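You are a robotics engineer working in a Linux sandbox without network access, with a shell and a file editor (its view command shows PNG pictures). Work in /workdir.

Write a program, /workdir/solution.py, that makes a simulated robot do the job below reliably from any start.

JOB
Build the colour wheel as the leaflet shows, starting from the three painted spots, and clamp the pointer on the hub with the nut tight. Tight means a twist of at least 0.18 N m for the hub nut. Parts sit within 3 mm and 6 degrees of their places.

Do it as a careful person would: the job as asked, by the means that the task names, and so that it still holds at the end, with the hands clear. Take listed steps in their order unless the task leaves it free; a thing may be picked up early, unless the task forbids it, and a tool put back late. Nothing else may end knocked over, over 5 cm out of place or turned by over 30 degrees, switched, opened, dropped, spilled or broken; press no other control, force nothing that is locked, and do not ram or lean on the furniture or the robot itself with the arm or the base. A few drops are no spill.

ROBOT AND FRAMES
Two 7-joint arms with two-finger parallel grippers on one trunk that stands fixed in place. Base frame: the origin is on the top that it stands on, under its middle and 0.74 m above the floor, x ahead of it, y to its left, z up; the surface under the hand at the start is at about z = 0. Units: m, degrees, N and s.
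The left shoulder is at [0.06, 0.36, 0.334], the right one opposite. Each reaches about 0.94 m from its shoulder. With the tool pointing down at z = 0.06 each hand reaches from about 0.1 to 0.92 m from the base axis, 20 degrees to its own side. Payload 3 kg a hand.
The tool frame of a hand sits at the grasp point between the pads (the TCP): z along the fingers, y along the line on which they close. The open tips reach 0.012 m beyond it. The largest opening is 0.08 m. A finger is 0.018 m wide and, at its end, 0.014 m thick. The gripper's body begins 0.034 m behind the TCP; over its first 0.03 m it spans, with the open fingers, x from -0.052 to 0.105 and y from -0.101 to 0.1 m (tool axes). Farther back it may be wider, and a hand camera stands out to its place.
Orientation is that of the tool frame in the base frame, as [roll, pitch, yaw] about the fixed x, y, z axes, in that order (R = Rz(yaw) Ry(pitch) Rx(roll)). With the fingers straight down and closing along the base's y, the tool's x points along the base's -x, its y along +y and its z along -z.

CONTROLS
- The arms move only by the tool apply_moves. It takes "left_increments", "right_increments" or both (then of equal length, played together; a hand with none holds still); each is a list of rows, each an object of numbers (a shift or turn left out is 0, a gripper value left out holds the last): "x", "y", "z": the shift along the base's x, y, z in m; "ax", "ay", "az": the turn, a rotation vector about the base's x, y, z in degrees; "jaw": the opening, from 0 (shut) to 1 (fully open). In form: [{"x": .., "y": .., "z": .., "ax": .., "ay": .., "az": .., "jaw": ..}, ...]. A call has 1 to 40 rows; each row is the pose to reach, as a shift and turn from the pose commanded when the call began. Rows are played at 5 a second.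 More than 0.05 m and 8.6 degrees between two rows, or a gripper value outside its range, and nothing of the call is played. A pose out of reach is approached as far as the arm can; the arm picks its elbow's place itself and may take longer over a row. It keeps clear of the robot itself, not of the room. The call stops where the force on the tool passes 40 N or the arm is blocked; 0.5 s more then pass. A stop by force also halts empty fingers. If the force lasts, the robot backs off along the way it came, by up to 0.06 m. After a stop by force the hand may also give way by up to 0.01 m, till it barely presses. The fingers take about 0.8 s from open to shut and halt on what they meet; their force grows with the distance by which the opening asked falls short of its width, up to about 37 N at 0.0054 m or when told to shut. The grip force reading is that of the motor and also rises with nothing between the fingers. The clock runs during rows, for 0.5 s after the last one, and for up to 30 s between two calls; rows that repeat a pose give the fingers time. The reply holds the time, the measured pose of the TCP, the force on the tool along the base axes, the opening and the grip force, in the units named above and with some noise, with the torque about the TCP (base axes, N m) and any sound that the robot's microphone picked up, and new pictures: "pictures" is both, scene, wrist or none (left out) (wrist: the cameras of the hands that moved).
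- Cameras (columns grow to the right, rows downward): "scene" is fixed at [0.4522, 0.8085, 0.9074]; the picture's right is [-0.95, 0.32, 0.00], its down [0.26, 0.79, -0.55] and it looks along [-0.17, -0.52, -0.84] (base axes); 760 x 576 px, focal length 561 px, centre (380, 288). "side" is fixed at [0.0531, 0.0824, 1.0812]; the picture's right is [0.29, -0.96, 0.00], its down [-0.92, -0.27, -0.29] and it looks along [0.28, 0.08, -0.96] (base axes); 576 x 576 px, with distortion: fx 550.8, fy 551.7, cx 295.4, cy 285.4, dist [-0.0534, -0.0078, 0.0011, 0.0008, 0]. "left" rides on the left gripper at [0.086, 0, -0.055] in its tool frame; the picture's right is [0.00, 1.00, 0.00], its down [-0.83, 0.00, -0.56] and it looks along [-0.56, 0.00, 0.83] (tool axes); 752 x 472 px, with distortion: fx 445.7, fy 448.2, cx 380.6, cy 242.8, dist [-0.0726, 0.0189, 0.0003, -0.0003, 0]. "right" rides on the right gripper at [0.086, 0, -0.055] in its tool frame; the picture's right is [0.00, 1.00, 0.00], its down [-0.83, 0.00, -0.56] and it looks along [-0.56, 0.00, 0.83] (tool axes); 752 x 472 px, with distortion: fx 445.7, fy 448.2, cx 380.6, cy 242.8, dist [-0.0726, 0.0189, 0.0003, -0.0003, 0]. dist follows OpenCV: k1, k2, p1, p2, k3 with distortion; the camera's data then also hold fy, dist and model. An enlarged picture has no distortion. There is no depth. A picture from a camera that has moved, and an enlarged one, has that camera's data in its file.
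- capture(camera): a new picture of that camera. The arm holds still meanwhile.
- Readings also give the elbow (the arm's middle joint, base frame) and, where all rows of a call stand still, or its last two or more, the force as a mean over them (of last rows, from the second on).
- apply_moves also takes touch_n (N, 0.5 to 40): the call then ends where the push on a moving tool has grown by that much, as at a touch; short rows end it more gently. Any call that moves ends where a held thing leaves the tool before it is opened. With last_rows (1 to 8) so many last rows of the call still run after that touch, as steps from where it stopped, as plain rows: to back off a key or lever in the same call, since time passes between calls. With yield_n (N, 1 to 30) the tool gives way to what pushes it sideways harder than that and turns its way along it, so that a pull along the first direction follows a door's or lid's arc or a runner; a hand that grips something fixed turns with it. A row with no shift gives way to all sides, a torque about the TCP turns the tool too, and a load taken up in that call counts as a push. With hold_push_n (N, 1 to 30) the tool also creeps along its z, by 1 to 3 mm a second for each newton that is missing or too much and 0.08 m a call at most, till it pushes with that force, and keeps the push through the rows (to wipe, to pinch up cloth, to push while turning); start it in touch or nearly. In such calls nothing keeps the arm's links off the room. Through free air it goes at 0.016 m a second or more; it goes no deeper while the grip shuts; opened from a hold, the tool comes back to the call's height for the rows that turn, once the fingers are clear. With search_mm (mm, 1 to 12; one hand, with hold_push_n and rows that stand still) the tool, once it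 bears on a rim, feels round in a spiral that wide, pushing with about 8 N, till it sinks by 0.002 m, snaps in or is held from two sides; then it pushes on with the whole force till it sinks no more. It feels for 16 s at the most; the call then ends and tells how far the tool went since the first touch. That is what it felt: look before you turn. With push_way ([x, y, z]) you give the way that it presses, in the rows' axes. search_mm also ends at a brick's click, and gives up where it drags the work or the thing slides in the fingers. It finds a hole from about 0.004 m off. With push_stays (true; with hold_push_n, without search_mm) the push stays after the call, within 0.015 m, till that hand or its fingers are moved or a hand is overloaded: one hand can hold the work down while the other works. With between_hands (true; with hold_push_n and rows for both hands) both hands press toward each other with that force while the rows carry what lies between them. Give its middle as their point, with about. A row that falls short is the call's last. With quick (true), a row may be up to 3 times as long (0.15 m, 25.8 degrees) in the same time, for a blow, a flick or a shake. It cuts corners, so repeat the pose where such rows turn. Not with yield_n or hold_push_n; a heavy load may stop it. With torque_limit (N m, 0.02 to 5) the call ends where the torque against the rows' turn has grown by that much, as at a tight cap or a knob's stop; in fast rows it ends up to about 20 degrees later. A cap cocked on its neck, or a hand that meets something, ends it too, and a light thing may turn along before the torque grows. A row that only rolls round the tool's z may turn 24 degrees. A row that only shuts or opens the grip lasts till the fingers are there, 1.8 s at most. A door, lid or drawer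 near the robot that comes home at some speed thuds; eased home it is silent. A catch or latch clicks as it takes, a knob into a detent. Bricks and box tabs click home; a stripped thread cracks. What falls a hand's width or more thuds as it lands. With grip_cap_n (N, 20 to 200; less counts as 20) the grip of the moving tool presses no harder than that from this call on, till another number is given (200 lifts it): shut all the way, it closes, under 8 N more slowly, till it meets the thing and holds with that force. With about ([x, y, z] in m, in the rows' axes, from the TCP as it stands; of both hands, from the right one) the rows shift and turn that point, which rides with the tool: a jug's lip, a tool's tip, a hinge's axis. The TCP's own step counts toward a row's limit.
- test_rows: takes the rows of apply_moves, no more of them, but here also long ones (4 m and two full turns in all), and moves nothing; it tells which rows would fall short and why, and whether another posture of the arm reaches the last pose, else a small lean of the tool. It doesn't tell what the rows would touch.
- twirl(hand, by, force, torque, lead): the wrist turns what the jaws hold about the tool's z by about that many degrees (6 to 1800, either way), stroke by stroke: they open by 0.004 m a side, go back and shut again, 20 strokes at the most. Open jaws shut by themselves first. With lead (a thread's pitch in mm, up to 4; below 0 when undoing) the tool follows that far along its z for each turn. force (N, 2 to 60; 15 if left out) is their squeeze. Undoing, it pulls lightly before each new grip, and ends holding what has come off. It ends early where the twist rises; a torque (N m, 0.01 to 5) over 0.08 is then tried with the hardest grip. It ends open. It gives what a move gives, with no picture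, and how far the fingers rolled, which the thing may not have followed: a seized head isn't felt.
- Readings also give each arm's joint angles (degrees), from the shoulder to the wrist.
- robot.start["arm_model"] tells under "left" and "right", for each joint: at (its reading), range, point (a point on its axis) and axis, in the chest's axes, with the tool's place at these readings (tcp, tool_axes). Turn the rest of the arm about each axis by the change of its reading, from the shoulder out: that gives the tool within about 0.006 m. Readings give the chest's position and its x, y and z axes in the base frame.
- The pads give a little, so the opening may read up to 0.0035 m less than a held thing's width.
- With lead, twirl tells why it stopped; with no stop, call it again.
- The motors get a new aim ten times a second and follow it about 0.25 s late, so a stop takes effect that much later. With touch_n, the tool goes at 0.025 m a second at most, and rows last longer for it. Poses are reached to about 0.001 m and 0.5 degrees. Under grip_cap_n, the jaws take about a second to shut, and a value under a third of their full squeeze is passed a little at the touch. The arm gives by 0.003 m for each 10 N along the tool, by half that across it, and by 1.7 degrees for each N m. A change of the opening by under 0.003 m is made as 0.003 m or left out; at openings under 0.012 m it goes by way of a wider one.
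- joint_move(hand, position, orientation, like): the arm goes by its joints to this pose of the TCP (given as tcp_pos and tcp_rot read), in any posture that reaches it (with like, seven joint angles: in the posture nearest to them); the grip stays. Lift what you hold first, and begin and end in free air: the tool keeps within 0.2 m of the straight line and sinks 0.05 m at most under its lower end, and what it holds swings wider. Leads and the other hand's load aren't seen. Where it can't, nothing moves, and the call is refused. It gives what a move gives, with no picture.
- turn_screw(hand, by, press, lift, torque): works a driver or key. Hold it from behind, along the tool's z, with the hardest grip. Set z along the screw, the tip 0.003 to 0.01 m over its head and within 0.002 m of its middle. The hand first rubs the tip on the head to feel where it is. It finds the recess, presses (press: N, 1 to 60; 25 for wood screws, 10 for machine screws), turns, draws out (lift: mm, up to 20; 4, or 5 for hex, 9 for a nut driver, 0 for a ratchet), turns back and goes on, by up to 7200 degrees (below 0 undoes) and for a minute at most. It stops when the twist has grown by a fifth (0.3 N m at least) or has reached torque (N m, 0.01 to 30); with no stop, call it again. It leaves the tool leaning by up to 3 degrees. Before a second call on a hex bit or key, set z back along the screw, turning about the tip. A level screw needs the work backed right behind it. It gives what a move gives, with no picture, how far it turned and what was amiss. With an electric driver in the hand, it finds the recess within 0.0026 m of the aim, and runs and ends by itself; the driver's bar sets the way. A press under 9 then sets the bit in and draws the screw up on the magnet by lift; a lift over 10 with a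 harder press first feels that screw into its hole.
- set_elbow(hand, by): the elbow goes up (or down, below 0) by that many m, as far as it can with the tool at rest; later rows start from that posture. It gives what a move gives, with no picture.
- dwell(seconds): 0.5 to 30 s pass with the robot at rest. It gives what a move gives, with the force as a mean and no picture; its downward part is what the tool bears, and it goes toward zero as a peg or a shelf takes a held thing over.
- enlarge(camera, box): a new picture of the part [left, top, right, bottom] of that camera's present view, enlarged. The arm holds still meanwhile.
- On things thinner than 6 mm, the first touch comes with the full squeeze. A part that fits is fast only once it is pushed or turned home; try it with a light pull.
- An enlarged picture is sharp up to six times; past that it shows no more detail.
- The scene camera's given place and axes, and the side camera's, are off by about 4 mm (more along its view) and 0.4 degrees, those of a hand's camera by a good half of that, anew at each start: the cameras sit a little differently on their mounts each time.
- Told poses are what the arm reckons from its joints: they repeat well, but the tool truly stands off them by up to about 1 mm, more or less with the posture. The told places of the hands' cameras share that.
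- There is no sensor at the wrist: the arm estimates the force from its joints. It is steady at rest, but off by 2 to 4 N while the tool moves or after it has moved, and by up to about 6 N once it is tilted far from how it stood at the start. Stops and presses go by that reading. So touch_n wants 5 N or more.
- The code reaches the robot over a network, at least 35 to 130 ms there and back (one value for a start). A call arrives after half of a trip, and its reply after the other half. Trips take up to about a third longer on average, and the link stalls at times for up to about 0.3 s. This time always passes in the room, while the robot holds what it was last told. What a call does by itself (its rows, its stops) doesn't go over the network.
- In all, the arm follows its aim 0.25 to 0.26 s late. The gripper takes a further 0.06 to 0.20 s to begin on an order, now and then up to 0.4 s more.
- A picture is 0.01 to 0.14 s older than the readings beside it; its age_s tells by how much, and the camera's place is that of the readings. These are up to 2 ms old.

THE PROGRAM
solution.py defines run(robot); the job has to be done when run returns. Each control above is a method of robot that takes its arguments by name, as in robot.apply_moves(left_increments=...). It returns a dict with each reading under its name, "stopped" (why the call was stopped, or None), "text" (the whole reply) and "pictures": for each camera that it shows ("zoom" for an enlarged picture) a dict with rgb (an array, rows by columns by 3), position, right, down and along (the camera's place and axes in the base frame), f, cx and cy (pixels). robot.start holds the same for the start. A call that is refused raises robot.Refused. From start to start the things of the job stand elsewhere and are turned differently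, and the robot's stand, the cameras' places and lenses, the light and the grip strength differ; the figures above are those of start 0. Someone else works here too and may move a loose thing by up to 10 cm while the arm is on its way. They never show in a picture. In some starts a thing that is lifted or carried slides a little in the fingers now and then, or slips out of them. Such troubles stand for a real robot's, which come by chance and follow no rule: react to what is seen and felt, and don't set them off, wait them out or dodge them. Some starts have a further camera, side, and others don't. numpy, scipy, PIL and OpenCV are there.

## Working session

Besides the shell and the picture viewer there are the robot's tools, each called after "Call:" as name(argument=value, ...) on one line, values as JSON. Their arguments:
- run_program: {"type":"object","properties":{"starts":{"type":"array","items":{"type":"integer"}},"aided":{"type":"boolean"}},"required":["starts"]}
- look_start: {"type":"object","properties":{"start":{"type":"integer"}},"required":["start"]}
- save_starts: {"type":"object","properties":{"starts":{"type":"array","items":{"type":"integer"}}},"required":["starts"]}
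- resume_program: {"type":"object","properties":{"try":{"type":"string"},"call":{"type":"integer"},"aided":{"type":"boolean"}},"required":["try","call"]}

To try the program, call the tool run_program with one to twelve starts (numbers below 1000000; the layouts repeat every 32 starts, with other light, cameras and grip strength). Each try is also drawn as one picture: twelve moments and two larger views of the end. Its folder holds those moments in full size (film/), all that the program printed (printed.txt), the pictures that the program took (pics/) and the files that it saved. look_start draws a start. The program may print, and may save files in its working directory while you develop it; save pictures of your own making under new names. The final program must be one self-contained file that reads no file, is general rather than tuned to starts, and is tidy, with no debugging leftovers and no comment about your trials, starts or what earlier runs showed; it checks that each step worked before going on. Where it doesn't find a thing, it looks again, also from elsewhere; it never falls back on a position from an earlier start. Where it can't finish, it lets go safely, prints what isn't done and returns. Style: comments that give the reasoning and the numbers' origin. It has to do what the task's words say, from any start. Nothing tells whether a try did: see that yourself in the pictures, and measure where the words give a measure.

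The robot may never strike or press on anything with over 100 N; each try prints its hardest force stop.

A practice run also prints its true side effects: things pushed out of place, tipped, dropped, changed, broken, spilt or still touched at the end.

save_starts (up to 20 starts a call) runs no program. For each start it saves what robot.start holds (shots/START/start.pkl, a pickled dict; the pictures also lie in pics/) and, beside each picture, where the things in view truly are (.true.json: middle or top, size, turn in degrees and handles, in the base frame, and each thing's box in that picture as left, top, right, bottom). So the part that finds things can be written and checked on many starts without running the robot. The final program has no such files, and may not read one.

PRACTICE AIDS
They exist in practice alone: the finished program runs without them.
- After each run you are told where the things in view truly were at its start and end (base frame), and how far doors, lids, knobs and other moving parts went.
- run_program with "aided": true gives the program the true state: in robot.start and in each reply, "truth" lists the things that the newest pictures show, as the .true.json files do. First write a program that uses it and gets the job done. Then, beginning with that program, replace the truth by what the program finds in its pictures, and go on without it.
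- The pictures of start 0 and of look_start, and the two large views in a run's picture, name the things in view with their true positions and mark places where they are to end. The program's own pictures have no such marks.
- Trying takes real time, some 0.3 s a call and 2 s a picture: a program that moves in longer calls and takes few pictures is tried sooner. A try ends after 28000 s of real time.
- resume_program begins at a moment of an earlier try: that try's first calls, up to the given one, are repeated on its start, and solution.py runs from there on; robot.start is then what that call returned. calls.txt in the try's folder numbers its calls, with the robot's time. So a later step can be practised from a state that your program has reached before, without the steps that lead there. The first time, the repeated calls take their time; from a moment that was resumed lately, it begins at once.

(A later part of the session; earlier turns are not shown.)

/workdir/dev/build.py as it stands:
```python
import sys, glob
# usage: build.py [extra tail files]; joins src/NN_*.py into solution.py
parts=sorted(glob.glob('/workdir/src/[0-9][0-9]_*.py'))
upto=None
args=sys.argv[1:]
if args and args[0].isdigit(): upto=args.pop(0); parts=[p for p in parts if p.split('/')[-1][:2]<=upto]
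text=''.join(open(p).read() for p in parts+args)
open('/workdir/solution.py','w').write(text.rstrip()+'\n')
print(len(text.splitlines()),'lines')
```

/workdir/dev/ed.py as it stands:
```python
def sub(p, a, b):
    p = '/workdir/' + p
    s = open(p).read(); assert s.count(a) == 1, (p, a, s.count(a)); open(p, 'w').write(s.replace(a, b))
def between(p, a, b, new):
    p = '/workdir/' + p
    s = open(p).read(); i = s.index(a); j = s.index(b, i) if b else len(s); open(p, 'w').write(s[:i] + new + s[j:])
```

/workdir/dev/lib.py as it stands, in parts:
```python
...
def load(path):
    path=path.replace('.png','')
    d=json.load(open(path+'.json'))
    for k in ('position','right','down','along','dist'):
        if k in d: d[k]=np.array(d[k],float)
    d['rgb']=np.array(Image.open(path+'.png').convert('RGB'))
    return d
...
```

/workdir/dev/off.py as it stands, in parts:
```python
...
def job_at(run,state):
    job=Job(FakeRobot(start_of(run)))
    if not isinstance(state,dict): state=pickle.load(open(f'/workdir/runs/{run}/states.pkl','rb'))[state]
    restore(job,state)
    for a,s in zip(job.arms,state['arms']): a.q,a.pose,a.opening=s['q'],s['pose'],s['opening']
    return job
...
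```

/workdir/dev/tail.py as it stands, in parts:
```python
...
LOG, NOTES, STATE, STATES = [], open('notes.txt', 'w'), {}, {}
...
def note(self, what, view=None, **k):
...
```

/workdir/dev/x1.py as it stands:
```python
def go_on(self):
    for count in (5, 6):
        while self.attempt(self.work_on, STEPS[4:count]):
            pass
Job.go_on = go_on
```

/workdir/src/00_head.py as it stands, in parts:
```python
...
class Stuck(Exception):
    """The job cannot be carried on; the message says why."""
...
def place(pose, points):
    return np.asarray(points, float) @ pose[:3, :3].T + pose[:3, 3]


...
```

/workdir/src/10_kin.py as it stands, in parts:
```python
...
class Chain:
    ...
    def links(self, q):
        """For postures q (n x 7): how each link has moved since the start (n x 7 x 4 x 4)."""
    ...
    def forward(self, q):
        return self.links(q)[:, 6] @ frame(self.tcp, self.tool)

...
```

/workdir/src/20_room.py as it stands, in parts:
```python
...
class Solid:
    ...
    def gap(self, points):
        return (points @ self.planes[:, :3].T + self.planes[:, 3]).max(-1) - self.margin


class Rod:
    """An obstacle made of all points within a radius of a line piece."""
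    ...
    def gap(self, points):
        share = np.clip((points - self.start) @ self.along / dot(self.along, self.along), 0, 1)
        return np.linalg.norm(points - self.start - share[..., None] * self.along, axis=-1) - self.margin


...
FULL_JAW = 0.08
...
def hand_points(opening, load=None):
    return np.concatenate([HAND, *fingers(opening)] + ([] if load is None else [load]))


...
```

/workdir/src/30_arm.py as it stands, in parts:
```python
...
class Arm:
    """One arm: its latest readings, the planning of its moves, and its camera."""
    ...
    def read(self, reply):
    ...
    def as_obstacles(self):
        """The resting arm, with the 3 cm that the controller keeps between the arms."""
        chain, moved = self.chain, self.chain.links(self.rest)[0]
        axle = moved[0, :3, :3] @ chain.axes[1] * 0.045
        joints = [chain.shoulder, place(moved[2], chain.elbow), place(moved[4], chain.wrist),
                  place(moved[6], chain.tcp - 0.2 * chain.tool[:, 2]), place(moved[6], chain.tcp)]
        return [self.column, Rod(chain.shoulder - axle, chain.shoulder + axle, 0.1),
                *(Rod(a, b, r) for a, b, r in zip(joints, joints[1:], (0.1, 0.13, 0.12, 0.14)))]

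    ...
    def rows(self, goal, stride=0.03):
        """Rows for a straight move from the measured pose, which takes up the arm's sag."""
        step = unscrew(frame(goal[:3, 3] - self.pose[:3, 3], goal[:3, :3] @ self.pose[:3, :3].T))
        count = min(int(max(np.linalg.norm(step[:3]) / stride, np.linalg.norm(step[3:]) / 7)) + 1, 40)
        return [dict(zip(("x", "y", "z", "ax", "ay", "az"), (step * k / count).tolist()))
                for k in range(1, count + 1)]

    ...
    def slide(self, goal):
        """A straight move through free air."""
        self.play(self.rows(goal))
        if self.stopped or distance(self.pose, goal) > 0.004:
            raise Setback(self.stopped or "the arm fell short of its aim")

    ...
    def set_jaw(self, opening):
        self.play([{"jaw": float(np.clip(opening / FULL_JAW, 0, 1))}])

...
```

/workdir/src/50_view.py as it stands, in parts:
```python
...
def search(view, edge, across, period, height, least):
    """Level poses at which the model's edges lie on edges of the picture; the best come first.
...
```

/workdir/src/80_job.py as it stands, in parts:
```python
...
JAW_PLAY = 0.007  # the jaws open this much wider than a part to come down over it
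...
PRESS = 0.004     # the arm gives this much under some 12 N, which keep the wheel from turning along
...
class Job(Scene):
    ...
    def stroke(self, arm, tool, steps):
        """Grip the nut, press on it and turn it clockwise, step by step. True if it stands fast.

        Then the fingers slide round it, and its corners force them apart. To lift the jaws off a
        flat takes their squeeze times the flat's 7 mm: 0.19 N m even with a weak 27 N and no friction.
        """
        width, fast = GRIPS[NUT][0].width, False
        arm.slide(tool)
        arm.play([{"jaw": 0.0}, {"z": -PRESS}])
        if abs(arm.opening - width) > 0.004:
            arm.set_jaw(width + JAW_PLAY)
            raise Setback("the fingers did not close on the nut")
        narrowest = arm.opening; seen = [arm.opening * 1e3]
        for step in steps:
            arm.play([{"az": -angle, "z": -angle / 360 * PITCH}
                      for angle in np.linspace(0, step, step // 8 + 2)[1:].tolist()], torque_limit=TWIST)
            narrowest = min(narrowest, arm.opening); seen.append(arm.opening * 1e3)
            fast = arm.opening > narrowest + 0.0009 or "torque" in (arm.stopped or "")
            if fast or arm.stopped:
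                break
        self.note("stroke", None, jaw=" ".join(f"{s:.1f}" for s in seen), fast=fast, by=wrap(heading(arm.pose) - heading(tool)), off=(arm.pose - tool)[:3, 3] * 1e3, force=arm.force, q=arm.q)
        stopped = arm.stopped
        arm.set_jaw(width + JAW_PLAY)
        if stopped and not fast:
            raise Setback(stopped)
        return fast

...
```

```bash
cd /workdir && grep -E " stroke " runs/034_start6/notes.txt | cut -c1-200 | sed -n '1,2p;14,40p'; echo; grep -E " stroke " runs/034_start20/notes.txt | cut -c1-170 | tail -22
```

```text
90 186s c48 stroke jaw=26.4 25.3 fast=False by=-119.83 off=[-0.35 -0.28 -1.45] force=[-0.70 -0.20 10] q=[-35 29 58 149 120 -28 -84]
94 196s c48 stroke jaw=26.8 26.4 fast=False by=-120.13 off=[0.55 0.02 -4.09] force=[0.60 0.30 11] q=[-34 29 58 149 119 -28 -84]
168 383s c53 stroke jaw=27.1 27.1 fast=False by=-120.14 off=[0.47 0.53 -0.19] force=[-0.20 2.90 12] q=[32 21 -29 144 -149 -20 -102]
181 413s c55 stroke jaw=25.3 25.3 fast=False by=-119.98 off=[0.44 0.73 -0.96] force=[-2.00 -1.10 10] q=[34 22 -30 144 -148 -20 -102]
194 430s c55 stroke jaw=26.8 26.8 26.8 26.8 26.8 26.8 26.8 26.8 26.8 26.8 26.8 fast=False by=-90.18 off=[-0.06 1.03 -4.29] force=[-0.90 4.10 9.00] q=[34 22 -31 144 -146 -20 -74]
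207 446s c55 stroke jaw=26.8 26.8 26.6 26.6 26.6 26.6 25.5 25.3 25.3 25.3 25.3 fast=False by=-89.88 off=[1.04 -0.27 -4.74] force=[0.20 2.00 5.00] q=[33 22 -30 144 -146 -19 -74]
220 462s c55 stroke jaw=25.3 25.3 25.3 25.3 25.3 25.3 25.3 25.3 25.3 25.3 25.3 fast=False by=-89.98 off=[-0.86 1.63 -2.29] force=[-2.40 11 13] q=[34 22 -31 144 -147 -20 -73]
242 495s c57 stroke jaw=27.1 27.1 27.1 27.1 27.1 27.1 27.1 27.1 27.1 26.8 26.0 fast=False by=-90.34 off=[0.44 0.12 -2.52] force=[-0.50 -1.30 6.20] q=[-29 28 53 149 121 -26 -38]
249 505s c57 stroke jaw=26.0 25.3 25.3 25.5 26.6 fast=True by=-34.64 off=[0.34 -0.08 -3.47] force=[-1.20 -2.30 5.50] q=[-19 24 40 146 135 -21 3.30]
255 512s c57 stroke jaw=27.1 26.6 25.5 25.3 fast=True by=-23.64 off=[-0.36 0.22 -4.45] force=[2.20 1.10 0.90] q=[-15 24 37 145 136 -21 13]

144 323s c86 stroke jaw=25.9 25.2 fast=False by=-119.85 off=[-0.26 0.78 0.02] force=[-1.80 0.40 9.20] q=[30 65 54 85 -57 60 105]
159 356s c87 stroke jaw=26.3 25.6 fast=False by=-120.02 off=[0.36 0.83 -1.00] force=[0.90 0.20 4.60] q=[33 61 48 85 -51 57 97]
163 367s c87 stroke jaw=27.0 27.0 fast=False by=-119.92 off=[-1.34 0.73 -3.23] force=[-1.50 -1.50 7.20] q=[33 61 48 85 -51 56 97]
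178 399s c89 stroke jaw=27.0 26.6 fast=False by=-119.90 off=[-0.71 0.82 -1.32] force=[-2.10 0.80 4.20] q=[33 62 49 85 -52 57 98]
193 431s c90 stroke jaw=26.3 25.6 fast=False by=-119.96 off=[-0.22 0.69 -1.03] force=[0.10 -1.00 4.20] q=[33 62 49 85 -52 57 102]
197 442s c90 stroke jaw=27.0 27.0 fast=False by=-119.96 off=[-1.12 0.59 -3.87] force=[-3.00 -1.50 7.20] q=[33 62 48 85 -52 57 102]
212 474s c92 stroke jaw=27.0 26.6 fast=False by=-119.72 off=[-0.56 0.74 -0.86] force=[-1.90 2.40 6.20] q=[34 61 47 85 -50 56 102]
216 486s c92 stroke jaw=25.6 25.6 fast=False by=-120.02 off=[-1.16 0.74 -4.39] force=[-2.90 0.50 4.30] q=[34 61 46 85 -50 56 103]
231 517s c94 stroke jaw=25.2 25.2 fast=False by=-119.64 off=[-1.31 0.75 -0.06] force=[-5.10 -6.10 9.20] q=[33 62 49 85 -52 57 93]
246 548s c95 stroke jaw=26.3 25.6 fast=False by=-119.92 off=[-0.83 0.27 -0.90] force=[-2.90 -1.30 10] q=[32 63 50 85 -54 58 85]
250 559s c95 stroke jaw=27.0 27.0 fast=False by=-119.62 off=[-1.83 0.27 -4.43] force=[-6.30 -0.80 8.90] q=[32 63 50 85 -53 57 84]
265 592s c97 stroke jaw=26.3 25.6 fast=False by=-120.09 off=[-0.55 0.66 -1.01] force=[-1.90 -1.60 7.80] q=[33 62 49 85 -52 57 94]
280 624s c98 stroke jaw=26.3 25.6 fast=False by=-119.83 off=[-1.02 0.84 -0.78] force=[-2.30 0.60 8.40] q=[32 62 49 85 -53 57 87]
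284 634s c98 stroke jaw=27.0 26.6 fast=False by=-120.03 off=[-1.92 0.94 -4.71] force=[-5.50 0.80 9.20] q=[32 63 49 85 -53 57 87]
299 668s c100 stroke jaw=26.3 25.6 fast=False by=-119.87 off=[-0.72 0.80 -0.42] force=[-2.50 -0.90 8.40] q=[33 62 49 85 -53 57 96]
312 685s c100 stroke jaw=27.0 27.0 27.0 27.0 27.0 27.0 27.0 27.0 27.0 27.0 27.0 fast=False by=-89.97 off=[-2.22 0.00 -4.26] force=[-4.30 -2.20 5.70] q=[31 65 52 85 -56 58
336 722s c102 stroke jaw=26.3 26.3 26.3 25.9 25.6 25.6 25.6 25.6 25.6 25.6 25.6 fast=False by=-89.91 off=[-0.34 0.69 -0.62] force=[-0.80 1.30 4.90] q=[31 65 52 85 -56 59 
349 738s c102 stroke jaw=25.6 25.6 25.6 25.6 25.6 25.6 25.6 25.6 25.6 25.6 25.6 fast=False by=-90.21 off=[-1.54 -0.01 -4.17] force=[-4.60 0.10 6.20] q=[31 64 51 85 -56 58
362 754s c102 stroke jaw=25.6 25.6 25.6 25.6 25.6 25.6 25.6 25.6 25.6 25.6 26.3 fast=False by=-89.01 off=[0.36 1.19 -4.09] force=[-4.00 4.30 4.50] q=[32 64 51 84 -55 58 6
378 782s c103 stroke jaw=26.3 27.0 27.4 fast=True by=-17.40 off=[-0.47 0.56 -1.28] force=[1.20 1.00 5.80] q=[27 70 59 84 -65 64 -9.40]
382 788s c103 stroke jaw=26.3 27.4 fast=True by=-8.80 off=[0.13 0.36 -3.78] force=[1.50 1.60 5.30] q=[27 70 59 83 -64 64 -18]
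```

```bash
cd /workdir && grep -n " state " runs/034_start6/notes.txt | head -8 && cat > dev/x2.py <<'E'
_play = Arm.play
def play(self, rows, **o):
    r = _play(self, rows, **o)
    note(None, 'play', last={k: round(v, 4) for k, v in rows[-1].items()}, n=len(rows), pose=self.pose, jaw=self.opening * 1e3, force=self.force)
    if STATE['n'] > 101: raise Stuck('enough')
    return r
Arm.play = play
def wind_up(self): pass
Job.wind_up = wind_up
E
python3 dev/build.py dev/tail.py dev/x1.py dev/x2.py
```

```text
35:40 80s c43 state 
42:48 123s c44 state 
57:60 139s c45 state 
60:63 147s c45 state 
65:66 151s c46 state 
73:73 161s c47 state 
88:84 176s c48 state 
98:111 242s c49 state 
1861 lines
```

```bash
cd /workdir && echo "034_start6 84" > dev/resume.txt
```

```text
(no output)
```

Call:
resume_program(try="034_start6", call=84)

```text
start 6: the program ran to its end; ended at 214 s after 18 calls; force stops 0; side effects: wheel nut is still touched; picture: runs/035_start6/film.png
truly, at the start (base frame, m): colour wheel disc middle [0.355, 0.3, 0.028], turned -90.0 degrees; primrose tint tile middle [0.315, -0.089, 0.011], turned -90.0 degrees; peach tint tile middle [0.527, -0.015, 0.009], turned 101.0 degrees; rose tint tile middle [0.395, 0.597, 0.011], turned -90.0 degrees; lilac tint tile middle [0.381, -0.072, 0.011], turned -108.0 degrees; sky tint tile middle [0.315, 0.095, 0.011], turned -90.0 degrees; mint tint tile middle [0.318, 0.495, 0.011], turned 125.0 degrees; yellow hue tile middle [0.229, 0.497, 0.011], turned -58.0 degrees; yellow orange hue tile middle [0.318, 0.61, 0.011], turned 153.0 degrees; orange hue tile middle [0.487, -0.114, 0.011], turned -56.0 degrees; red orange hue tile middle [0.33, 0.73, 0.011], turned 143.0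 degrees; red hue tile middle [0.395, 0.095, 0.011], turned -90.0 degrees; red violet hue tile middle [0.395, 0.505, 0.011], turned -90.0 degrees; violet hue tile middle [0.449, -0.022, 0.011], turned -88.0 degrees; blue violet hue tile middle [0.235, 0.597, 0.011], turned -90.0 degrees; blue hue tile middle [0.216, -0.125, 0.011], turned -67.0 degrees
truly, at the end (base frame, m): colour wheel disc middle [0.355, 0.3, 0.028], turned -90.0 degrees; primrose tint tile middle [0.315, -0.089, 0.011], turned -90.0 degrees; peach tint tile middle [0.527, -0.015, 0.009], turned 101.0 degrees; rose tint tile middle [0.395, 0.597, 0.011], turned -90.0 degrees; lilac tint tile middle [0.381, -0.072, 0.011], turned -108.0 degrees; sky tint tile middle [0.315, 0.095, 0.011], turned -90.0 degrees; mint tint tile middle [0.318, 0.495, 0.011], turned 125.0 degrees; yellow hue tile middle [0.229, 0.497, 0.011], turned -58.0 degrees; yellow orange hue tile middle [0.318, 0.61, 0.011], turned 153.0 degrees; orange hue tile middle [0.487, -0.114, 0.011], turned -56.0 degrees; red orange hue tile middle [0.33, 0.73, 0.011], turned 143.0 degrees; red hue tile middle [0.395, 0.095, 0.011], turned -90.0 degrees; red violet hue tile middle [0.395, 0.505, 0.011], turned -90.0 degrees; violet hue tile middle [0.449, -0.022, 0.011], turned -88.0 degrees; blue violet hue tile middle [0.235, 0.597, 0.011], turned -90.0 degrees; blue hue tile middle [0.216, -0.125, 0.011], turned -67.0 degrees
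STUCK enough ['yellow', 'yellow-orange', 'orange', 'red-orange', 'red', 'red-violet', 'violet', 'blue-violet', 'blue', 'blue-green', 'green', 'yellow-green', 'primrose', 'peach', 'rose', 'lilac', 'sky', 'mint']
real 43 cpu 3 pictures 3 seated 2 tight False grip 39.4
```

```bash
cd /workdir && grep -E " (play|SETBACK|nut) " runs/035_start6/notes.txt | cut -c1-230
```

```text
86 179s c1 play last={'jaw': 0.4256} n=1 pose=(354.6,299.9,98.1 h-29.9 s0.1) jaw=34.10 force=[1.10 -0.90 -0.10]
87 180s c1 play last={'z': 0.0} n=1 pose=(354.7,299.9,98.1 h-29.9 s0.1) jaw=34.10 force=[1.10 -0.80 -0.20]
87 180s c1 nut pose=(355.7,299.6,62.2 h-7.4 s0.9) q=1.00 goal=(354.8,300.1,54.5 h-0.0 s0.1)
88 181s c1 play last={'x': 0.0001, 'y': 0.0002, 'z': -0.0319, 'ax': -0.0128, 'ay': -0.0803, 'az': -7.4532} n=2 pose=(354.8,300.0,65.7 h-37.5 s0.2) jaw=34.10 force=[0.90 -0.40 1.30]
89 182s c1 play last={'z': -0.004} n=2 pose=(354.6,300.2,66.8 h-37.6 s0.4) jaw=25.10 force=[-0.60 -0.80 14]
90 186s c1 play last={'az': -120.0, 'z': -0.0005} n=16 pose=(354.6,299.9,66.2 h-157.3 s0.2) jaw=25.10 force=[-1.70 0.60 14]
91 187s c1 play last={'jaw': 0.4256} n=1 pose=(354.5,299.8,66.1 h-157.3 s0.1) jaw=34.10 force=[0.20 -0.70 -0.90]
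92 191s c1 play last={'x': 0.0003, 'y': 0.0003, 'z': -0.0004, 'ax': -0.1092, 'ay': -0.149, 'az': 119.9466} n=18 pose=(355.5,300.5,61.2 h-37.1 s0.1) jaw=34.10 force=[-0.20 -2.80 -0.20]
92 191s c1 SETBACK why=the arm fell short of its aim
93 192s c1 play last={'x': 0.0, 'y': 0.0, 'z': 0.04, 'ax': 0.0, 'ay': 0.0, 'az': 0.0} n=2 pose=(355.0,300.5,101.2 h-37.3 s0.2) jaw=34.10 force=[0.90 -0.80 -1.30]
95 197s c1 play last={'z': 0.0} n=1 pose=(395.4,300.7,254.0 h-179.8 s34.2) jaw=34.10 force=[0.90 -0.60 -1.80]
98 207s c2 play last={'jaw': 0.4256} n=1 pose=(354.3,299.5,98.7 h29.9 s0.2) jaw=34.10 force=[1.70 -1.80 0.00]
99 208s c2 play last={'z': 0.0} n=1 pose=(354.3,299.5,98.7 h29.9 s0.2) jaw=34.10 force=[1.60 -1.90 0.00]
99 208s c2 nut pose=(355.3,300.1,61.5 h-1.0 s0.7) q=1.00 goal=(354.4,299.6,54.2 h-0.0 s0.1)
100 209s c2 play last={'x': 0.0001, 'y': 0.0001, 'z': -0.0332, 'ax': 0.2959, 'ay': 0.0294, 'az': -0.927} n=2 pose=(354.3,300.4,64.9 h29.0 s0.4) jaw=34.10 force=[1.10 -2.20 1.50]
101 210s c2 play last={'z': -0.004} n=2 pose=(354.5,300.0,64.7 h29.1 s0.3) jaw=25.30 force=[-0.20 -1.80 9.80]
102 214s c2 play last={'az': -120.0, 'z': -0.0005} n=16 pose=(354.7,300.3,64.0 h-90.8 s0.1) jaw=25.30 force=[1.00 -0.30 11]
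```

```bash
cd /workdir && cat > dev/t8.py <<'E'
exec(open('dev/off.py').read())
import re
def segs(arm,q):
    c,m=arm.chain,arm.chain.links(q)[0]
    return [c.shoulder*(1,1,0),c.shoulder,place(m[2],c.elbow),place(m[4],c.wrist),place(m[6],c.tcp)]
def sd(a,b,c,d):
    p=np.linspace(a,b,30); q=np.linspace(c,d,30); return np.linalg.norm(p[:,None]-q[None],axis=2).min()
for run in sys.argv[1:]:
    st=pickle.load(open(f'runs/{run}/states.pkl','rb')); job=job_at(run,st[max(st)])
    L,R=job.arms; print(run,'left rest',L.rest,np.round(segs(L,L.rest),2)[2:].tolist(),'right rest',R.rest)
    seen=set()
    for line in open(f'runs/{run}/notes.txt'):
        m=re.search(r' (refusal|split|stroke) .*?q=\[([^\]]*)\]',line)
        if not m: continue
        q=np.array(m[2].split(),float); key=(m[1],)+tuple((q[:4]/6).round())
        if key in seen or len(q)!=7: continue
        seen.add(key)
        t=R.chain.forward(q)[0][:3,3]
        if not (0<t[1]<0.5 and t[0]>0.15): continue
        s,o=segs(R,q),segs(L,L.rest)
        print(m[1][:7].ljust(8),line.split()[0],q.round(),'elbow',s[2],'wrist',s[3],'fore-col %.3f fore-up %.3f hand-col %.3f'%(sd(s[2],s[3],o[0],o[1]),sd(s[2],s[3],o[1],o[2]),sd(s[3],s[4],o[0],o[1])))
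E
python3 dev/t8.py 034_start20 034_start8 | cut -c1-200 | head -50
```

```text
034_start20 left rest [-70.4 -34.2   0.5 150.3   0.2  63.9  -0.1] [[0.02, 0.26, 0.64], [0.15, 0.61, 0.55], [0.18, 0.7, 0.34]] right rest [-24.2 -34.2  -0.9 150.3  -0.3  63.9   0.2]
refusal  25 [  62.   46.   10.   81.   -9.   54. -166.] elbow [ 0.18 -0.1   0.5 ] wrist [0.29 0.24 0.33] fore-col 0.260 fore-up 0.260 hand-col 0.254
split    26 [ 60.  44.   8.  80.   3.  60. -97.] elbow [ 0.19 -0.11  0.5 ] wrist [0.32 0.23 0.36] fore-col 0.298 fore-up 0.295 hand-col 0.275
refusal  26 [  61.   45.    9.   80.   -3.   57. -132.] elbow [ 0.18 -0.11  0.5 ] wrist [0.31 0.23 0.35] fore-col 0.279 fore-up 0.278 hand-col 0.267
split    27 [  58.   45.   12.   80.   -3.   58. -117.] elbow [ 0.19 -0.11  0.5 ] wrist [0.32 0.23 0.35] fore-col 0.290 fore-up 0.289 hand-col 0.272
refusal  28 [  63.   39.    8.   94.   -6.   40. -148.] elbow [ 0.17 -0.12  0.53] wrist [0.28 0.2  0.33] fore-col 0.268 fore-up 0.267 hand-col 0.252
refusal  28 [  61.   41.   10.   90.   -7.   45. -143.] elbow [ 0.18 -0.12  0.52] wrist [0.29 0.21 0.33] fore-col 0.272 fore-up 0.271 hand-col 0.258
refusal  28 [  60.   42.   11.   87.   -7.   49. -139.] elbow [ 0.18 -0.12  0.51] wrist [0.29 0.22 0.34] fore-col 0.272 fore-up 0.271 hand-col 0.259
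refusal  33 [ 68.  38.  -0.  94.   0.  48. -52.] elbow [ 0.16 -0.12  0.53] wrist [0.29 0.2  0.34] fore-col 0.279 fore-up 0.278 hand-col 0.271
split    34 [ 68.  36.   2.  96.  -7.  44. -73.] elbow [ 0.15 -0.13  0.54] wrist [0.27 0.19 0.35] fore-col 0.268 fore-up 0.265 hand-col 0.260
refusal  38 [70. 37. -0. 97.  0. 47. 10.] elbow [ 0.15 -0.12  0.54] wrist [0.26 0.19 0.33] fore-col 0.261 fore-up 0.260 hand-col 0.246
refusal  39 [62. 55. 11. 61. -7. 81. 12.] elbow [ 0.19 -0.08  0.45] wrist [0.32 0.28 0.36] fore-col 0.271 fore-up 0.270 hand-col 0.260
refusal  39 [63. 53.  9. 65. -5. 77.  1.] elbow [ 0.19 -0.09  0.46] wrist [0.31 0.27 0.35] fore-col 0.268 fore-up 0.267 hand-col 0.259
refusal  39 [ 64.  51.   6.  70.  -3.  71. -13.] elbow [ 0.18 -0.09  0.47] wrist [0.32 0.26 0.34] fore-col 0.275 fore-up 0.275 hand-col 0.272
refusal  39 [ 59.  54.  15.  65. -13.  75. -12.] elbow [ 0.2  -0.09  0.46] wrist [0.32 0.27 0.35] fore-col 0.274 fore-up 0.274 hand-col 0.272
refusal  39 [ 62.  51.   9.  69.  -7.  71. -18.] elbow [ 0.19 -0.09  0.47] wrist [0.32 0.26 0.35] fore-col 0.276 fore-up 0.276 hand-col 0.275
refusal  39 [ 23.  58.  60.  93. -55.  63.   8.] elbow [ 0.3  -0.18  0.47] wrist [0.31 0.19 0.34] fore-col 0.304 fore-up 0.302 hand-col 0.251
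split    40 [ 35.  56.  44.  87. -40.  64.  -1.] elbow [ 0.27 -0.14  0.46] wrist [0.31 0.21 0.29] fore-col 0.294 fore-up 0.297 hand-col 0.257
refusal  42 [67. 42.  4. 91. -3. 47. 42.] elbow [ 0.16 -0.11  0.51] wrist [0.27 0.21 0.31] fore-col 0.257 fore-up 0.258 hand-col 0.246
split    43 [ 54.  46.  20.  92. -18.  51.  31.] elbow [ 0.2  -0.12  0.5 ] wrist [0.27 0.21 0.28] fore-col 0.263 fore-up 0.267 hand-col 0.234
refusal  43 [63. 43.  8. 91. -8. 48. 39.] elbow [ 0.17 -0.11  0.51] wrist [0.27 0.21 0.3 ] fore-col 0.261 fore-up 0.262 hand-col 0.245
split    44 [ 60.  44.  12.  91. -11.  49.  37.] elbow [ 0.18 -0.11  0.51] wrist [0.28 0.21 0.3 ] fore-col 0.264 fore-up 0.266 hand-col 0.245
refusal  59 [ 69.  62.  -1.  37.  22. 108.  40.] elbow [ 0.18 -0.06  0.41] wrist [0.32 0.3  0.43] fore-col 0.279 fore-up 0.261 hand-col 0.184
split    60 [55. 48.  4. 58. 15. 99. 39.] elbow [ 0.22 -0.12  0.48] wrist [0.43 0.21 0.46] fore-col 0.413 fore-up 0.381 hand-col 0.332
split    61 [ 65.  58.  -1.  43.  21. 106.  40.] elbow [ 0.19 -0.08  0.43] wrist [0.36 0.28 0.44] fore-col 0.326 fore-up 0.305 hand-col 0.236
refusal  62 [ 68.  61.  -1.  38.  22. 108.  40.] elbow [ 0.18 -0.07  0.42] wrist [0.33 0.3  0.44] fore-col 0.290 fore-up 0.270 hand-col 0.193
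refusal  63 [ 64.  26.   3. 103.  41.  55.  72.] elbow [ 0.15 -0.17  0.58] wrist [0.28 0.16 0.4 ] fore-col 0.310 fore-up 0.291 hand-col 0.203
refusal  63 [63. 29.  3. 96. 36. 62. 66.] elbow [ 0.16 -0.16  0.57] wrist [0.3  0.18 0.42] fore-col 0.316 fore-up 0.295 hand-col 0.207
split    64 [62. 31.  4. 92. 33. 66. 62.] elbow [ 0.16 -0.15  0.56] wrist [0.31 0.19 0.42] fore-col 0.318 fore-up 0.297 hand-col 0.209
refusal  64 [64. 27.  3. 99. 39. 58. 69.] elbow [ 0.15 -0.16  0.58] wrist [0.29 0.17 0.42] fore-col 0.308 fore-up 0.285 hand-col 0.196
split    65 [62. 30.  4. 95. 35. 63. 66.] elbow [ 0.16 -0.15  0.57] wrist [0.31 0.18 0.41] fore-col 0.316 fore-up 0.297 hand-col 0.208
refusal  66 [63. 27.  4. 99. 38. 58. 69.] elbow [ 0.15 -0.16  0.58] wrist [0.29 0.17 0.42] fore-col 0.315 fore-up 0.293 hand-col 0.206
refusal  68 [  40.   19.   35.  130.   -5.    2. -194.] elbow [ 0.16 -0.22  0.61] wrist [0.19 0.07 0.34] fore-col 0.317 fore-up 0.305 hand-col 0.184
split    69 [  38.   19.   37.  129.    0.    5. -189.] elbow [ 0.16 -0.22  0.61] wrist [0.19 0.07 0.35] fore-col 0.316 fore-up 0.301 hand-col 0.191
refusal  70 [  39.   19.   36.  130.   -4.    3. -193.] elbow [ 0.16 -0.22  0.61] wrist [0.19 0.07 0.35] fore-col 0.318 fore-up 0.305 hand-col 0.186
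refusal  126 [ 69.  44.   1.  89.  -1.  47. -50.] elbow [ 0.16 -0.1   0.5 ] wrist [0.27 0.22 0.3 ] fore-col 0.257 fore-up 0.259 hand-col 0.249
split    127 [ 53.  32.   7. 102.  -2.  47. -38.] elbow [ 0.2  -0.17  0.56] wrist [0.36 0.13 0.35] fore-col 0.379 fore-up 0.375 hand-col 0.368
split    128 [ 64.  40.   3.  93.  -1.  47. -47.] elbow [ 0.17 -0.12  0.52] wrist [0.31 0.19 0.32] fore-col 0.297 fore-up 0.297 hand-col 0.289
refusal  128 [ 67.  43.   1.  90.  -1.  47. -49.] elbow [ 0.17 -0.11  0.51] wrist [0.29 0.21 0.31] fore-col 0.274 fore-up 0.276 hand-col 0.267
split    129 [ 67.  42.   1.  91.   0.  47. -50.] elbow [ 0.17 -0.11  0.51] wrist [0.29 0.2  0.31] fore-col 0.281 fore-up 0.282 hand-col 0.274
split    132 [ 64.  42.   5.  90.  -4.  47. -69.] elbow [ 0.17 -0.11  0.51] wrist [0.29 0.21 0.32] fore-col 0.274 fore-up 0.274 hand-col 0.264
split    133 [ 62.  43.   8.  90.  -6.  48. -78.] elbow [ 0.18 -0.11  0.51] wrist [0.29 0.21 0.31] fore-col 0.278 fore-up 0.279 hand-col 0.267
stroke   144 [ 30.  65.  54.  85. -57.  60. 105.] elbow [ 0.29 -0.15  0.42] wrist [0.31 0.21 0.27] fore-col 0.292 fore-up 0.298 hand-col 0.246
split    151 [ 65.  46.   2.  79.   7.  61. -18.] elbow [ 0.18 -0.1   0.49] wrist [0.32 0.23 0.34] fore-col 0.287 fore-up 0.286 hand-col 0.268
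refusal  151 [ 68.  44.   1.  86.   2.  51. -40.] elbow [ 0.16 -0.1   0.5 ] wrist [0.29 0.22 0.32] fore-col 0.265 fore-up 0.265 hand-col 0.257
refusal  151 [ 66.  45.   2.  82.   5.  57. -28.] elbow [ 0.17 -0.1   0.5 ] wrist [0.31 0.23 0.33] fore-col 0.280 fore-up 0.279 hand-col 0.268
stroke   159 [ 33.  61.  48.  85. -51.  57.  97.] elbow [ 0.28 -0.14  0.44] wrist [0.32 0.21 0.28] fore-col 0.296 fore-up 0.301 hand-col 0.256
split    186 [ 64.  46.   4.  80.   4.  59. -22.] elbow [ 0.18 -0.1   0.49] wrist [0.32 0.23 0.34] fore-col 0.288 fore-up 0.288 hand-col 0.274
refusal  186 [ 65.  45.   3.  82.   4.  57. -26.] elbow [ 0.18 -0.1   0.5 ] wrist [0.31 0.23 0.33] fore-col 0.281 fore-up 0.280 hand-col 0.268
refusal  223 [ 66.  45.   1.  80.   6.  59. -23.] elbow [ 0.17 -0.1   0.5 ] wrist [0.31 0.23 0.35] fore-col 0.283 fore-up 0.282 hand-col 0.270
```

```bash
cd /workdir && cat > dev/t8.py <<'E'
exec(open('dev/off.py').read())
import re
rows=[]
for run in sys.argv[1:]:
    st=pickle.load(open(f'runs/{run}/states.pkl','rb')); job=job_at(run,st[max(st)])
    L,R=job.arms; R.load=None; R.opening=0.04
    for line in open(f'runs/{run}/notes.txt'):
        m=re.search(r' (refusal|split|stroke) .*?q=\[([^\]]*)\]',line)
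        if not m: continue
        q=np.array(m[2].split(),float)
        if len(q)!=7: continue
        t=R.chain.forward(q)[0][:3,3]
        if not (0<t[1]<0.5 and t[0]>0.15 and t[2]<0.45): continue
        rows.append((m[1]=='refusal',q,L,R))
def gaps(axle_len,dz=0):
    out=[]
    for ref,q,L,R in rows:
        ax=L.chain.links(L.rest)[0][0,:3,:3]@L.chain.axes[1]*axle_len
        rod=Rod(L.chain.shoulder-ax+dz*Z,L.chain.shoulder+ax+dz*Z,0.0)
        moved=R.chain.links(q)[:,R.ball_link]; pts=(moved@R.ball_centre[...,None])[0,:,:3,0]
        g=rod.gap(pts)-R.ball_radius; h=rod.gap(place(R.chain.forward(q)[0],hand_points(0.04)))
        out.append((ref,g.min(),g.argmin(),h.min()))
    return np.array(out)
for al in (0.045,0.08):
    o=gaps(al); m=np.minimum(o[:,1],o[:,3])*1e3
    print(al,'refused',np.percentile(m[o[:,0]>0],[0,10,50,80,90,95,100]),'accepted',np.percentile(m[o[:,0]==0],[0,5,10,25,50]), len(o), np.bincount(o[:,2].astype(int)), (o[:,3]<o[:,1]).sum())
E
python3 dev/t8.py 034_start20; python3 dev/t8.py 034_start8; python3 dev/t8.py 034_start1; grep refusal runs/034_start8/notes.txt | cut -c1-130 | sed -n '1,3p;20,23p'; grep refusal runs/034_start1/notes.txt | cut -c1-130 | head -8
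```

```text
0.045 refused [ 90.1  100.84 106.68 115.15 117.61 119.82 140.78] accepted [ 95.46 105.01 110.18 117.99 126.1 ] 708 [  0   0   0   0   0   0   0 669  19   1  19] 48
0.08 refused [ 56.65  69.46  73.61  81.49  84.06  85.87 117.17] accepted [65.69 72.31 82.21 86.95 91.98] 708 [  0   0   0   0   0   0   0 665  21   1  21] 47
0.045 refused [106.73 112.02 118.26 122.08 122.66 124.69 126.74] accepted [113.82 115.67 117.07 121.29 137.99] 125 [  0   0   0   0   0   0   0 125] 20
0.08 refused [75.91 81.66 87.16 90.83 92.44 92.72 95.43] accepted [ 80.44  81.58  83.75  87.94 117.38] 125 [  0   0   0   0   0   0   0 124   0   0   1] 34
47 124s c45 refusal why=it found no way there; nothing moved q=[56 6.28 -0.02 160 135 -12 100]
68 157s c46 refusal why=it found no way there; nothing moved q=[78 13 -49 151 -155 -23 6.00]
68 157s c46 refusal why=it found no way there; nothing moved q=[72 14 -36 148 -107 -8.78 -13]
174 375s c58 refusal why=it found no way there; nothing moved q=[70 38 -1.43 86 3.41 72 -24]
174 375s c58 refusal why=it found no way there; nothing moved q=[69 39 -0.94 83 3.25 75 -18]
174 375s c58 refusal why=it found no way there; nothing moved q=[69 39 -0.61 81 3.15 77 -14]
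174 375s c58 refusal why=it found no way there; nothing moved q=[69 40 -0.29 80 3.05 80 -10]
47 124s c44 refusal why=it found no way there; nothing moved q=[-16 18 34 143 155 -24 40]
47 124s c44 refusal why=it found no way there; nothing moved q=[-16 16 21 146 110 -11 59]
48 127s c44 refusal why=it found no way there; nothing moved q=[-16 18 34 143 155 -24 40]
48 127s c44 refusal why=it found no way there; nothing moved q=[-16 17 27 145 132 -17 50]
69 162s c46 refusal why=it found no way there; nothing moved q=[42 16 -37 143 -157 -26 -14]
69 162s c46 refusal why=it found no way there; nothing moved q=[39 17 -24 141 -112 -9.85 -46]
70 164s c46 refusal why=it found no way there; nothing moved q=[42 16 -37 143 -157 -26 -14]
70 164s c46 refusal why=it found no way there; nothing moved q=[40 16 -30 142 -134 -18 -30]Traceback (most recent call last):
  File "/workdir/dev/t8.py", line 25, in <module>
    o=gaps(al); m=np.minimum(o[:,1],o[:,3])*1e3
                             ~^^^^^
IndexError: too many indices for array: array is 1-dimensional, but 2 were indexed
```

```bash
cd /workdir && cat > dev/e1.py <<'E'
exec(open('dev/ed.py').read())
sub('src/30_arm.py', 'chain.shoulder + axle, 0.1),', 'chain.shoulder + axle, 0.122),')
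sub('src/80_job.py', '''        arm.slide(tool)
        arm.play([{"jaw": 0.0}, {"z": -PRESS}])
''', '''        arm.play(arm.rows(tool))
        arm.slide(tool)  # once more, for what the arm gave under the last stroke's load
        arm.play([{"jaw": 0.0}, {"z": -PRESS}])
''')
sub('src/80_job.py', '''        stopped = arm.stopped
        arm.set_jaw(width + JAW_PLAY)
''', '''        stopped = arm.stopped
        arm.play([{"z": PRESS - 0.001}, {"z": PRESS - 0.001, "jaw": (width + JAW_PLAY) / FULL_JAW}])
''')
E
python3 dev/e1.py && python3 dev/build.py dev/tail.py dev/x1.py
```

```text
1853 lines
```

Call:
run_program(starts=[20,6,8])

```text
start 20: the program ran to its end; ended at 455 s after 258 calls; force stops 0; side effects: none; picture: runs/036_start20/film.png
truly, at the start (base frame, m): colour wheel disc middle [0.305, 0.3, 0.028], turned -90.0 degrees; primrose tint tile middle [0.265, -0.089, 0.011], turned -90.0 degrees; peach tint tile middle [0.362, 0.072, 0.011], turned 154.0 degrees; rose tint tile middle [0.363, 0.573, 0.011], turned 19.0 degrees; lilac tint tile middle [0.142, 0.024, 0.011], turned -122.0 degrees; sky tint tile middle [0.367, -0.137, 0.011], turned 64.0 degrees; mint tint tile middle [0.281, 0.502, 0.011], turned -152.0 degrees; yellow hue tile middle [0.167, 0.499, 0.011], turned -62.0 degrees; yellow orange hue tile middle [0.265, 0.597, 0.011], turned -90.0 degrees; orange hue tile middle [0.248, 0.03, 0.011], turned -41.0 degrees; red orange hue tile middle [0.265, 0.689, 0.011], turned -90.0 degrees; red hue tile middle [0.464, -0.053, 0.011], turned -51.0 degrees; red violet hue tile middle [0.178, 0.695, 0.011], turned 13.0 degrees; violet hue tile middle [0.351, -0.022, 0.011], turned -114.0 degrees; blue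 violet hue tile middle [0.338, 0.681, 0.011], turned 75.0 degrees; blue hue tile middle [0.169, -0.109, 0.011], turned -117.0 degrees
truly, at the end (base frame, m): colour wheel disc middle [0.306, 0.3, 0.028], turned -90.0 degrees; primrose tint tile middle [0.266, -0.088, 0.011], turned -90.0 degrees; peach tint tile middle [0.363, 0.073, 0.011], turned 154.0 degrees; rose tint tile middle [0.364, 0.574, 0.011], turned 19.0 degrees; lilac tint tile middle [0.143, 0.025, 0.011], turned -122.0 degrees; sky tint tile middle [0.368, -0.136, 0.011], turned 64.0 degrees; mint tint tile middle [0.282, 0.503, 0.011], turned -152.0 degrees; yellow hue tile middle [0.168, 0.5, 0.011], turned -62.0 degrees; yellow orange hue tile middle [0.266, 0.598, 0.011], turned -90.0 degrees; orange hue tile middle [0.249, 0.031, 0.011], turned -41.0 degrees; red orange hue tile middle [0.266, 0.69, 0.011], turned -90.0 degrees; red hue tile middle [0.465, -0.052, 0.011], turned -51.0 degrees; red violet hue tile middle [0.179, 0.696, 0.011], turned 13.0 degrees; violet hue tile middle [0.352, -0.021, 0.011], turned -114.0 degrees; blue violet hue tile middle [0.339, 0.682, 0.011], turned 75.0 degrees; blue hue tile middle [0.17, -0.108, 0.011], turned -117.0 degrees
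real 552 cpu 47 pictures 28 seated 2 tight True grip 26.7

start 6: the program ran to its end; ended at 494 s after 265 calls; force stops 0; side effects: none; picture: runs/036_start6/film.png
truly, at the start (base frame, m): colour wheel disc middle [0.355, 0.3, 0.028], turned -90.0 degrees; primrose tint tile middle [0.315, -0.089, 0.011], turned -90.0 degrees; peach tint tile middle [0.527, -0.015, 0.009], turned 101.0 degrees; rose tint tile middle [0.395, 0.597, 0.011], turned -90.0 degrees; lilac tint tile middle [0.381, -0.072, 0.011], turned -108.0 degrees; sky tint tile middle [0.315, 0.095, 0.011], turned -90.0 degrees; mint tint tile middle [0.318, 0.495, 0.011], turned 125.0 degrees; yellow hue tile middle [0.229, 0.497, 0.011], turned -58.0 degrees; yellow orange hue tile middle [0.318, 0.61, 0.011], turned 153.0 degrees; orange hue tile middle [0.487, -0.114, 0.011], turned -56.0 degrees; red orange hue tile middle [0.33, 0.73, 0.011], turned 143.0 degrees; red hue tile middle [0.395, 0.095, 0.011], turned -90.0 degrees; red violet hue tile middle [0.395, 0.505, 0.011], turned -90.0 degrees; violet hue tile middle [0.449, -0.022, 0.011], turned -88.0 degrees; blue violet hue tile middle [0.235, 0.597, 0.011], turned -90.0 degrees; blue hue tile middle [0.216, -0.125, 0.011], turned -67.0 degrees
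truly, at the end (base frame, m): colour wheel disc middle [0.355, 0.299, 0.028], turned -91.0 degrees; primrose tint tile middle [0.315, -0.089, 0.011], turned -90.0 degrees; peach tint tile middle [0.528, -0.015, 0.009], turned 101.0 degrees; rose tint tile middle [0.396, 0.597, 0.011], turned -90.0 degrees; lilac tint tile middle [0.381, -0.072, 0.011], turned -108.0 degrees; sky tint tile middle [0.315, 0.095, 0.011], turned -90.0 degrees; mint tint tile middle [0.318, 0.495, 0.011], turned 125.0 degrees; yellow hue tile middle [0.229, 0.497, 0.011], turned -58.0 degrees; yellow orange hue tile middle [0.319, 0.61, 0.011], turned 153.0 degrees; orange hue tile middle [0.487, -0.114, 0.011], turned -56.0 degrees; red orange hue tile middle [0.331, 0.73, 0.011], turned 143.0 degrees; red hue tile middle [0.395, 0.095, 0.011], turned -90.0 degrees; red violet hue tile middle [0.396, 0.505, 0.011], turned -90.0 degrees; violet hue tile middle [0.449, -0.022, 0.011], turned -88.0 degrees; blue violet hue tile middle [0.236, 0.597, 0.011], turned -90.0 degrees; blue hue tile middle [0.216, -0.125, 0.011], turned -67.0 degrees
real 571 cpu 57 pictures 33 seated 2 tight True grip 39.7

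start 8: the program ran to its end; ended at 483 s after 271 calls; force stops 0; side effects: none; picture: runs/036_start8/film.png
truly, at the start (base frame, m): colour wheel disc middle [0.272, 0.208, 0.028], turned 90.0 degrees; primrose tint tile middle [0.265, -0.189, 0.011], turned -90.0 degrees; peach tint tile middle [0.379, -0.086, 0.011], turned 124.0 degrees; rose tint tile middle [0.345, 0.497, 0.011], turned -90.0 degrees; lilac tint tile middle [0.146, -0.087, 0.011], turned -150.0 degrees; sky tint tile middle [0.256, -0.034, 0.011], turned -153.0 degrees; mint tint tile middle [0.265, 0.405, 0.011], turned -90.0 degrees; yellow hue tile middle [0.197, 0.4, 0.011], turned 81.0 degrees; yellow orange hue tile middle [0.225, 0.511, 0.011], turned 164.0 degrees; orange hue tile middle [0.423, 0.001, 0.011], turned 156.0 degrees; red orange hue tile middle [0.308, 0.599, 0.011], turned -170.0 degrees; red hue tile middle [0.345, -0.005, 0.011], turned -90.0 degrees; red violet hue tile middle [0.345, 0.405, 0.011], turned -90.0 degrees; violet hue tile middle [0.39, -0.18, 0.011], turned -165.0 degrees; blue violet hue tile middle [0.132, 0.497, 0.01], turned 134.0 degrees; blue hue tile middle [0.184, -0.224, 0.011], turned 101.0 degrees
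truly, at the end (base frame, m): colour wheel disc middle [0.272, 0.209, 0.028], turned 91.0 degrees; primrose tint tile middle [0.266, -0.188, 0.011], turned -90.0 degrees; peach tint tile middle [0.38, -0.085, 0.011], turned 124.0 degrees; rose tint tile middle [0.346, 0.498, 0.011], turned -90.0 degrees; lilac tint tile middle [0.147, -0.086, 0.011], turned -150.0 degrees; sky tint tile middle [0.257, -0.033, 0.011], turned -153.0 degrees; mint tint tile middle [0.266, 0.406, 0.011], turned -90.0 degrees; yellow hue tile middle [0.198, 0.401, 0.011], turned 81.0 degrees; yellow orange hue tile middle [0.226, 0.512, 0.011], turned 164.0 degrees; orange hue tile middle [0.424, 0.002, 0.011], turned 156.0 degrees; red orange hue tile middle [0.309, 0.6, 0.011], turned -170.0 degrees; red hue tile middle [0.346, -0.004, 0.011], turned -90.0 degrees; red violet hue tile middle [0.346, 0.406, 0.011], turned -90.0 degrees; violet hue tile middle [0.391, -0.179, 0.011], turned -165.0 degrees; blue violet hue tile middle [0.132, 0.498, 0.01], turned 135.0 degrees; blue hue tile middle [0.185, -0.223, 0.011], turned 101.0 degrees
real 595 cpu 47 pictures 27 seated 2 tight True grip 29.7
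```

```bash
cd /workdir && cat > dev/s.sh <<'E'
# summary of runs: dev/s.sh 036
for d in runs/$1_start*; do f=$d/notes.txt; echo -n "== $d: "; for k in stroke SETBACK refusal SOUND put drag turned searched; do echo -n "$k $(grep -c " $k " $f) "; done; echo; grep -E " (SETBACK|SOUND) " $f | cut -c1-140 | head -${2:-6}; done
E
sh dev/s.sh 036; for s in 20 6 8; do grep " stroke " runs/036_start$s/notes.txt | sed 's/ q=.*//; s/c[0-9]* stroke//' | cut -c1-170 | tail -7; echo; done
```

```text
== runs/036_start20: stroke 21 SETBACK 0 refusal 5 SOUND 0 put 0 drag 0 turned 0 searched 0 
== runs/036_start6: stroke 21 SETBACK 2 refusal 3 SOUND 0 put 0 drag 0 turned 0 searched 0 
66 147s c45 SETBACK why=the nut is not where it was
81 176s c50 SETBACK why=the fingers did not close on the nut
== runs/036_start8: stroke 22 SETBACK 0 refusal 5 SOUND 0 put 0 drag 0 turned 0 searched 0 
171 352s  jaw=27.0 27.0 27.0 27.0 27.0 27.0 27.0 27.0 27.0 27.0 27.0 fast=False by=-89.91 off=[-0.37 0.59 -0.30] force=[-1.10 -2.60 5.40]
185 369s  jaw=26.6 26.6 26.6 26.6 26.6 26.6 26.3 25.6 25.6 25.6 25.6 fast=False by=-89.81 off=[-0.27 0.69 -0.75] force=[-1.30 1.00 5.50]
199 386s  jaw=25.6 25.6 25.6 25.6 25.6 25.6 25.6 25.6 25.6 25.6 25.6 fast=False by=-90.01 off=[0.03 0.59 -0.44] force=[-1.20 -4.90 7.80]
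213 403s  jaw=25.6 25.6 25.6 25.6 25.6 25.6 25.6 25.6 25.6 25.6 25.6 fast=False by=-90.01 off=[-0.97 0.29 -0.04] force=[-5.80 -4.90 7.90]
227 419s  jaw=25.6 25.6 25.6 25.6 25.6 25.6 25.6 25.6 25.6 25.6 25.6 fast=False by=-89.91 off=[-0.77 0.69 -0.64] force=[-3.60 -5.20 8.60]
239 434s  jaw=25.6 25.6 25.6 25.6 25.6 25.6 25.6 25.9 27.0 fast=True by=-71.71 off=[0.13 0.99 -1.34] force=[-0.70 -0.40 5.00]
246 443s  jaw=26.6 25.9 25.9 27.0 fast=True by=-26.51 off=[0.13 0.59 -1.44] force=[-0.80 -0.80 5.00]

184 399s  jaw=26.8 25.3 fast=False by=-120.01 off=[0.30 0.19 -2.10] force=[1.90 1.30 12]
198 416s  jaw=26.8 26.8 26.8 26.8 26.8 26.8 26.8 26.8 26.8 26.6 26.6 fast=False by=-90.01 off=[-0.40 -0.31 -0.43] force=[-3.50 -2.20 12]
212 432s  jaw=26.6 26.6 26.6 26.6 26.6 26.6 26.4 26.4 26.4 25.3 25.3 fast=False by=-90.21 off=[-0.70 -0.01 -1.08] force=[-0.80 -1.00 6.10]
226 447s  jaw=25.3 25.3 25.3 25.3 25.3 25.3 25.3 25.3 25.3 25.3 25.3 fast=False by=-89.91 off=[-0.30 0.09 0.07] force=[-1.50 -0.80 14]
240 463s  jaw=25.3 25.3 25.3 25.3 25.3 25.3 25.3 25.3 25.3 25.3 25.3 fast=False by=-90.11 off=[-0.40 -0.31 -0.35] force=[-3.50 -4.80 14]
251 476s  jaw=25.3 25.3 25.3 25.3 25.3 25.3 25.5 26.6 fast=True by=-62.21 off=[-0.20 0.49 -1.45] force=[3.70 0.40 5.60]
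256 483s  jaw=25.7 25.3 fast=True by=-6.51 off=[-0.30 -0.11 -1.25] force=[1.50 -1.40 1.20]

188 381s  jaw=26.7 25.4 25.4 25.4 25.4 25.4 25.4 25.4 25.4 25.4 25.4 fast=False by=-90.06 off=[0.09 0.73 -1.09] force=[-1.80 1.50 7.40]
202 398s  jaw=25.4 25.4 25.4 25.4 25.4 25.4 25.4 25.4 25.4 25.4 25.4 fast=False by=-89.56 off=[-1.11 0.93 0.37] force=[-0.20 0.20 9.30]
216 416s  jaw=25.4 25.4 25.4 25.4 25.4 25.4 25.4 25.4 25.4 25.4 25.4 fast=False by=-89.76 off=[-1.51 0.93 -0.33] force=[-5.60 2.60 8.90]
230 433s  jaw=25.4 25.4 25.4 25.4 25.4 25.4 25.4 25.4 25.4 25.4 25.4 fast=False by=-90.16 off=[-1.41 1.23 -0.33] force=[-3.40 4.90 8.30]
244 451s  jaw=25.4 25.4 25.4 25.4 25.4 25.4 25.4 25.4 25.4 25.4 25.4 fast=False by=-89.86 off=[0.49 1.43 -0.13] force=[0.60 1.40 4.10]
254 464s  jaw=25.4 25.4 25.4 25.4 25.4 25.4 26.4 fast=True by=-53.46 off=[0.09 1.33 -1.03] force=[-0.30 0.40 8.50]
259 472s  jaw=25.4 26.4 fast=True by=-8.36 off=[-0.61 0.73 -0.63] force=[-1.20 2.00 5.50]
```

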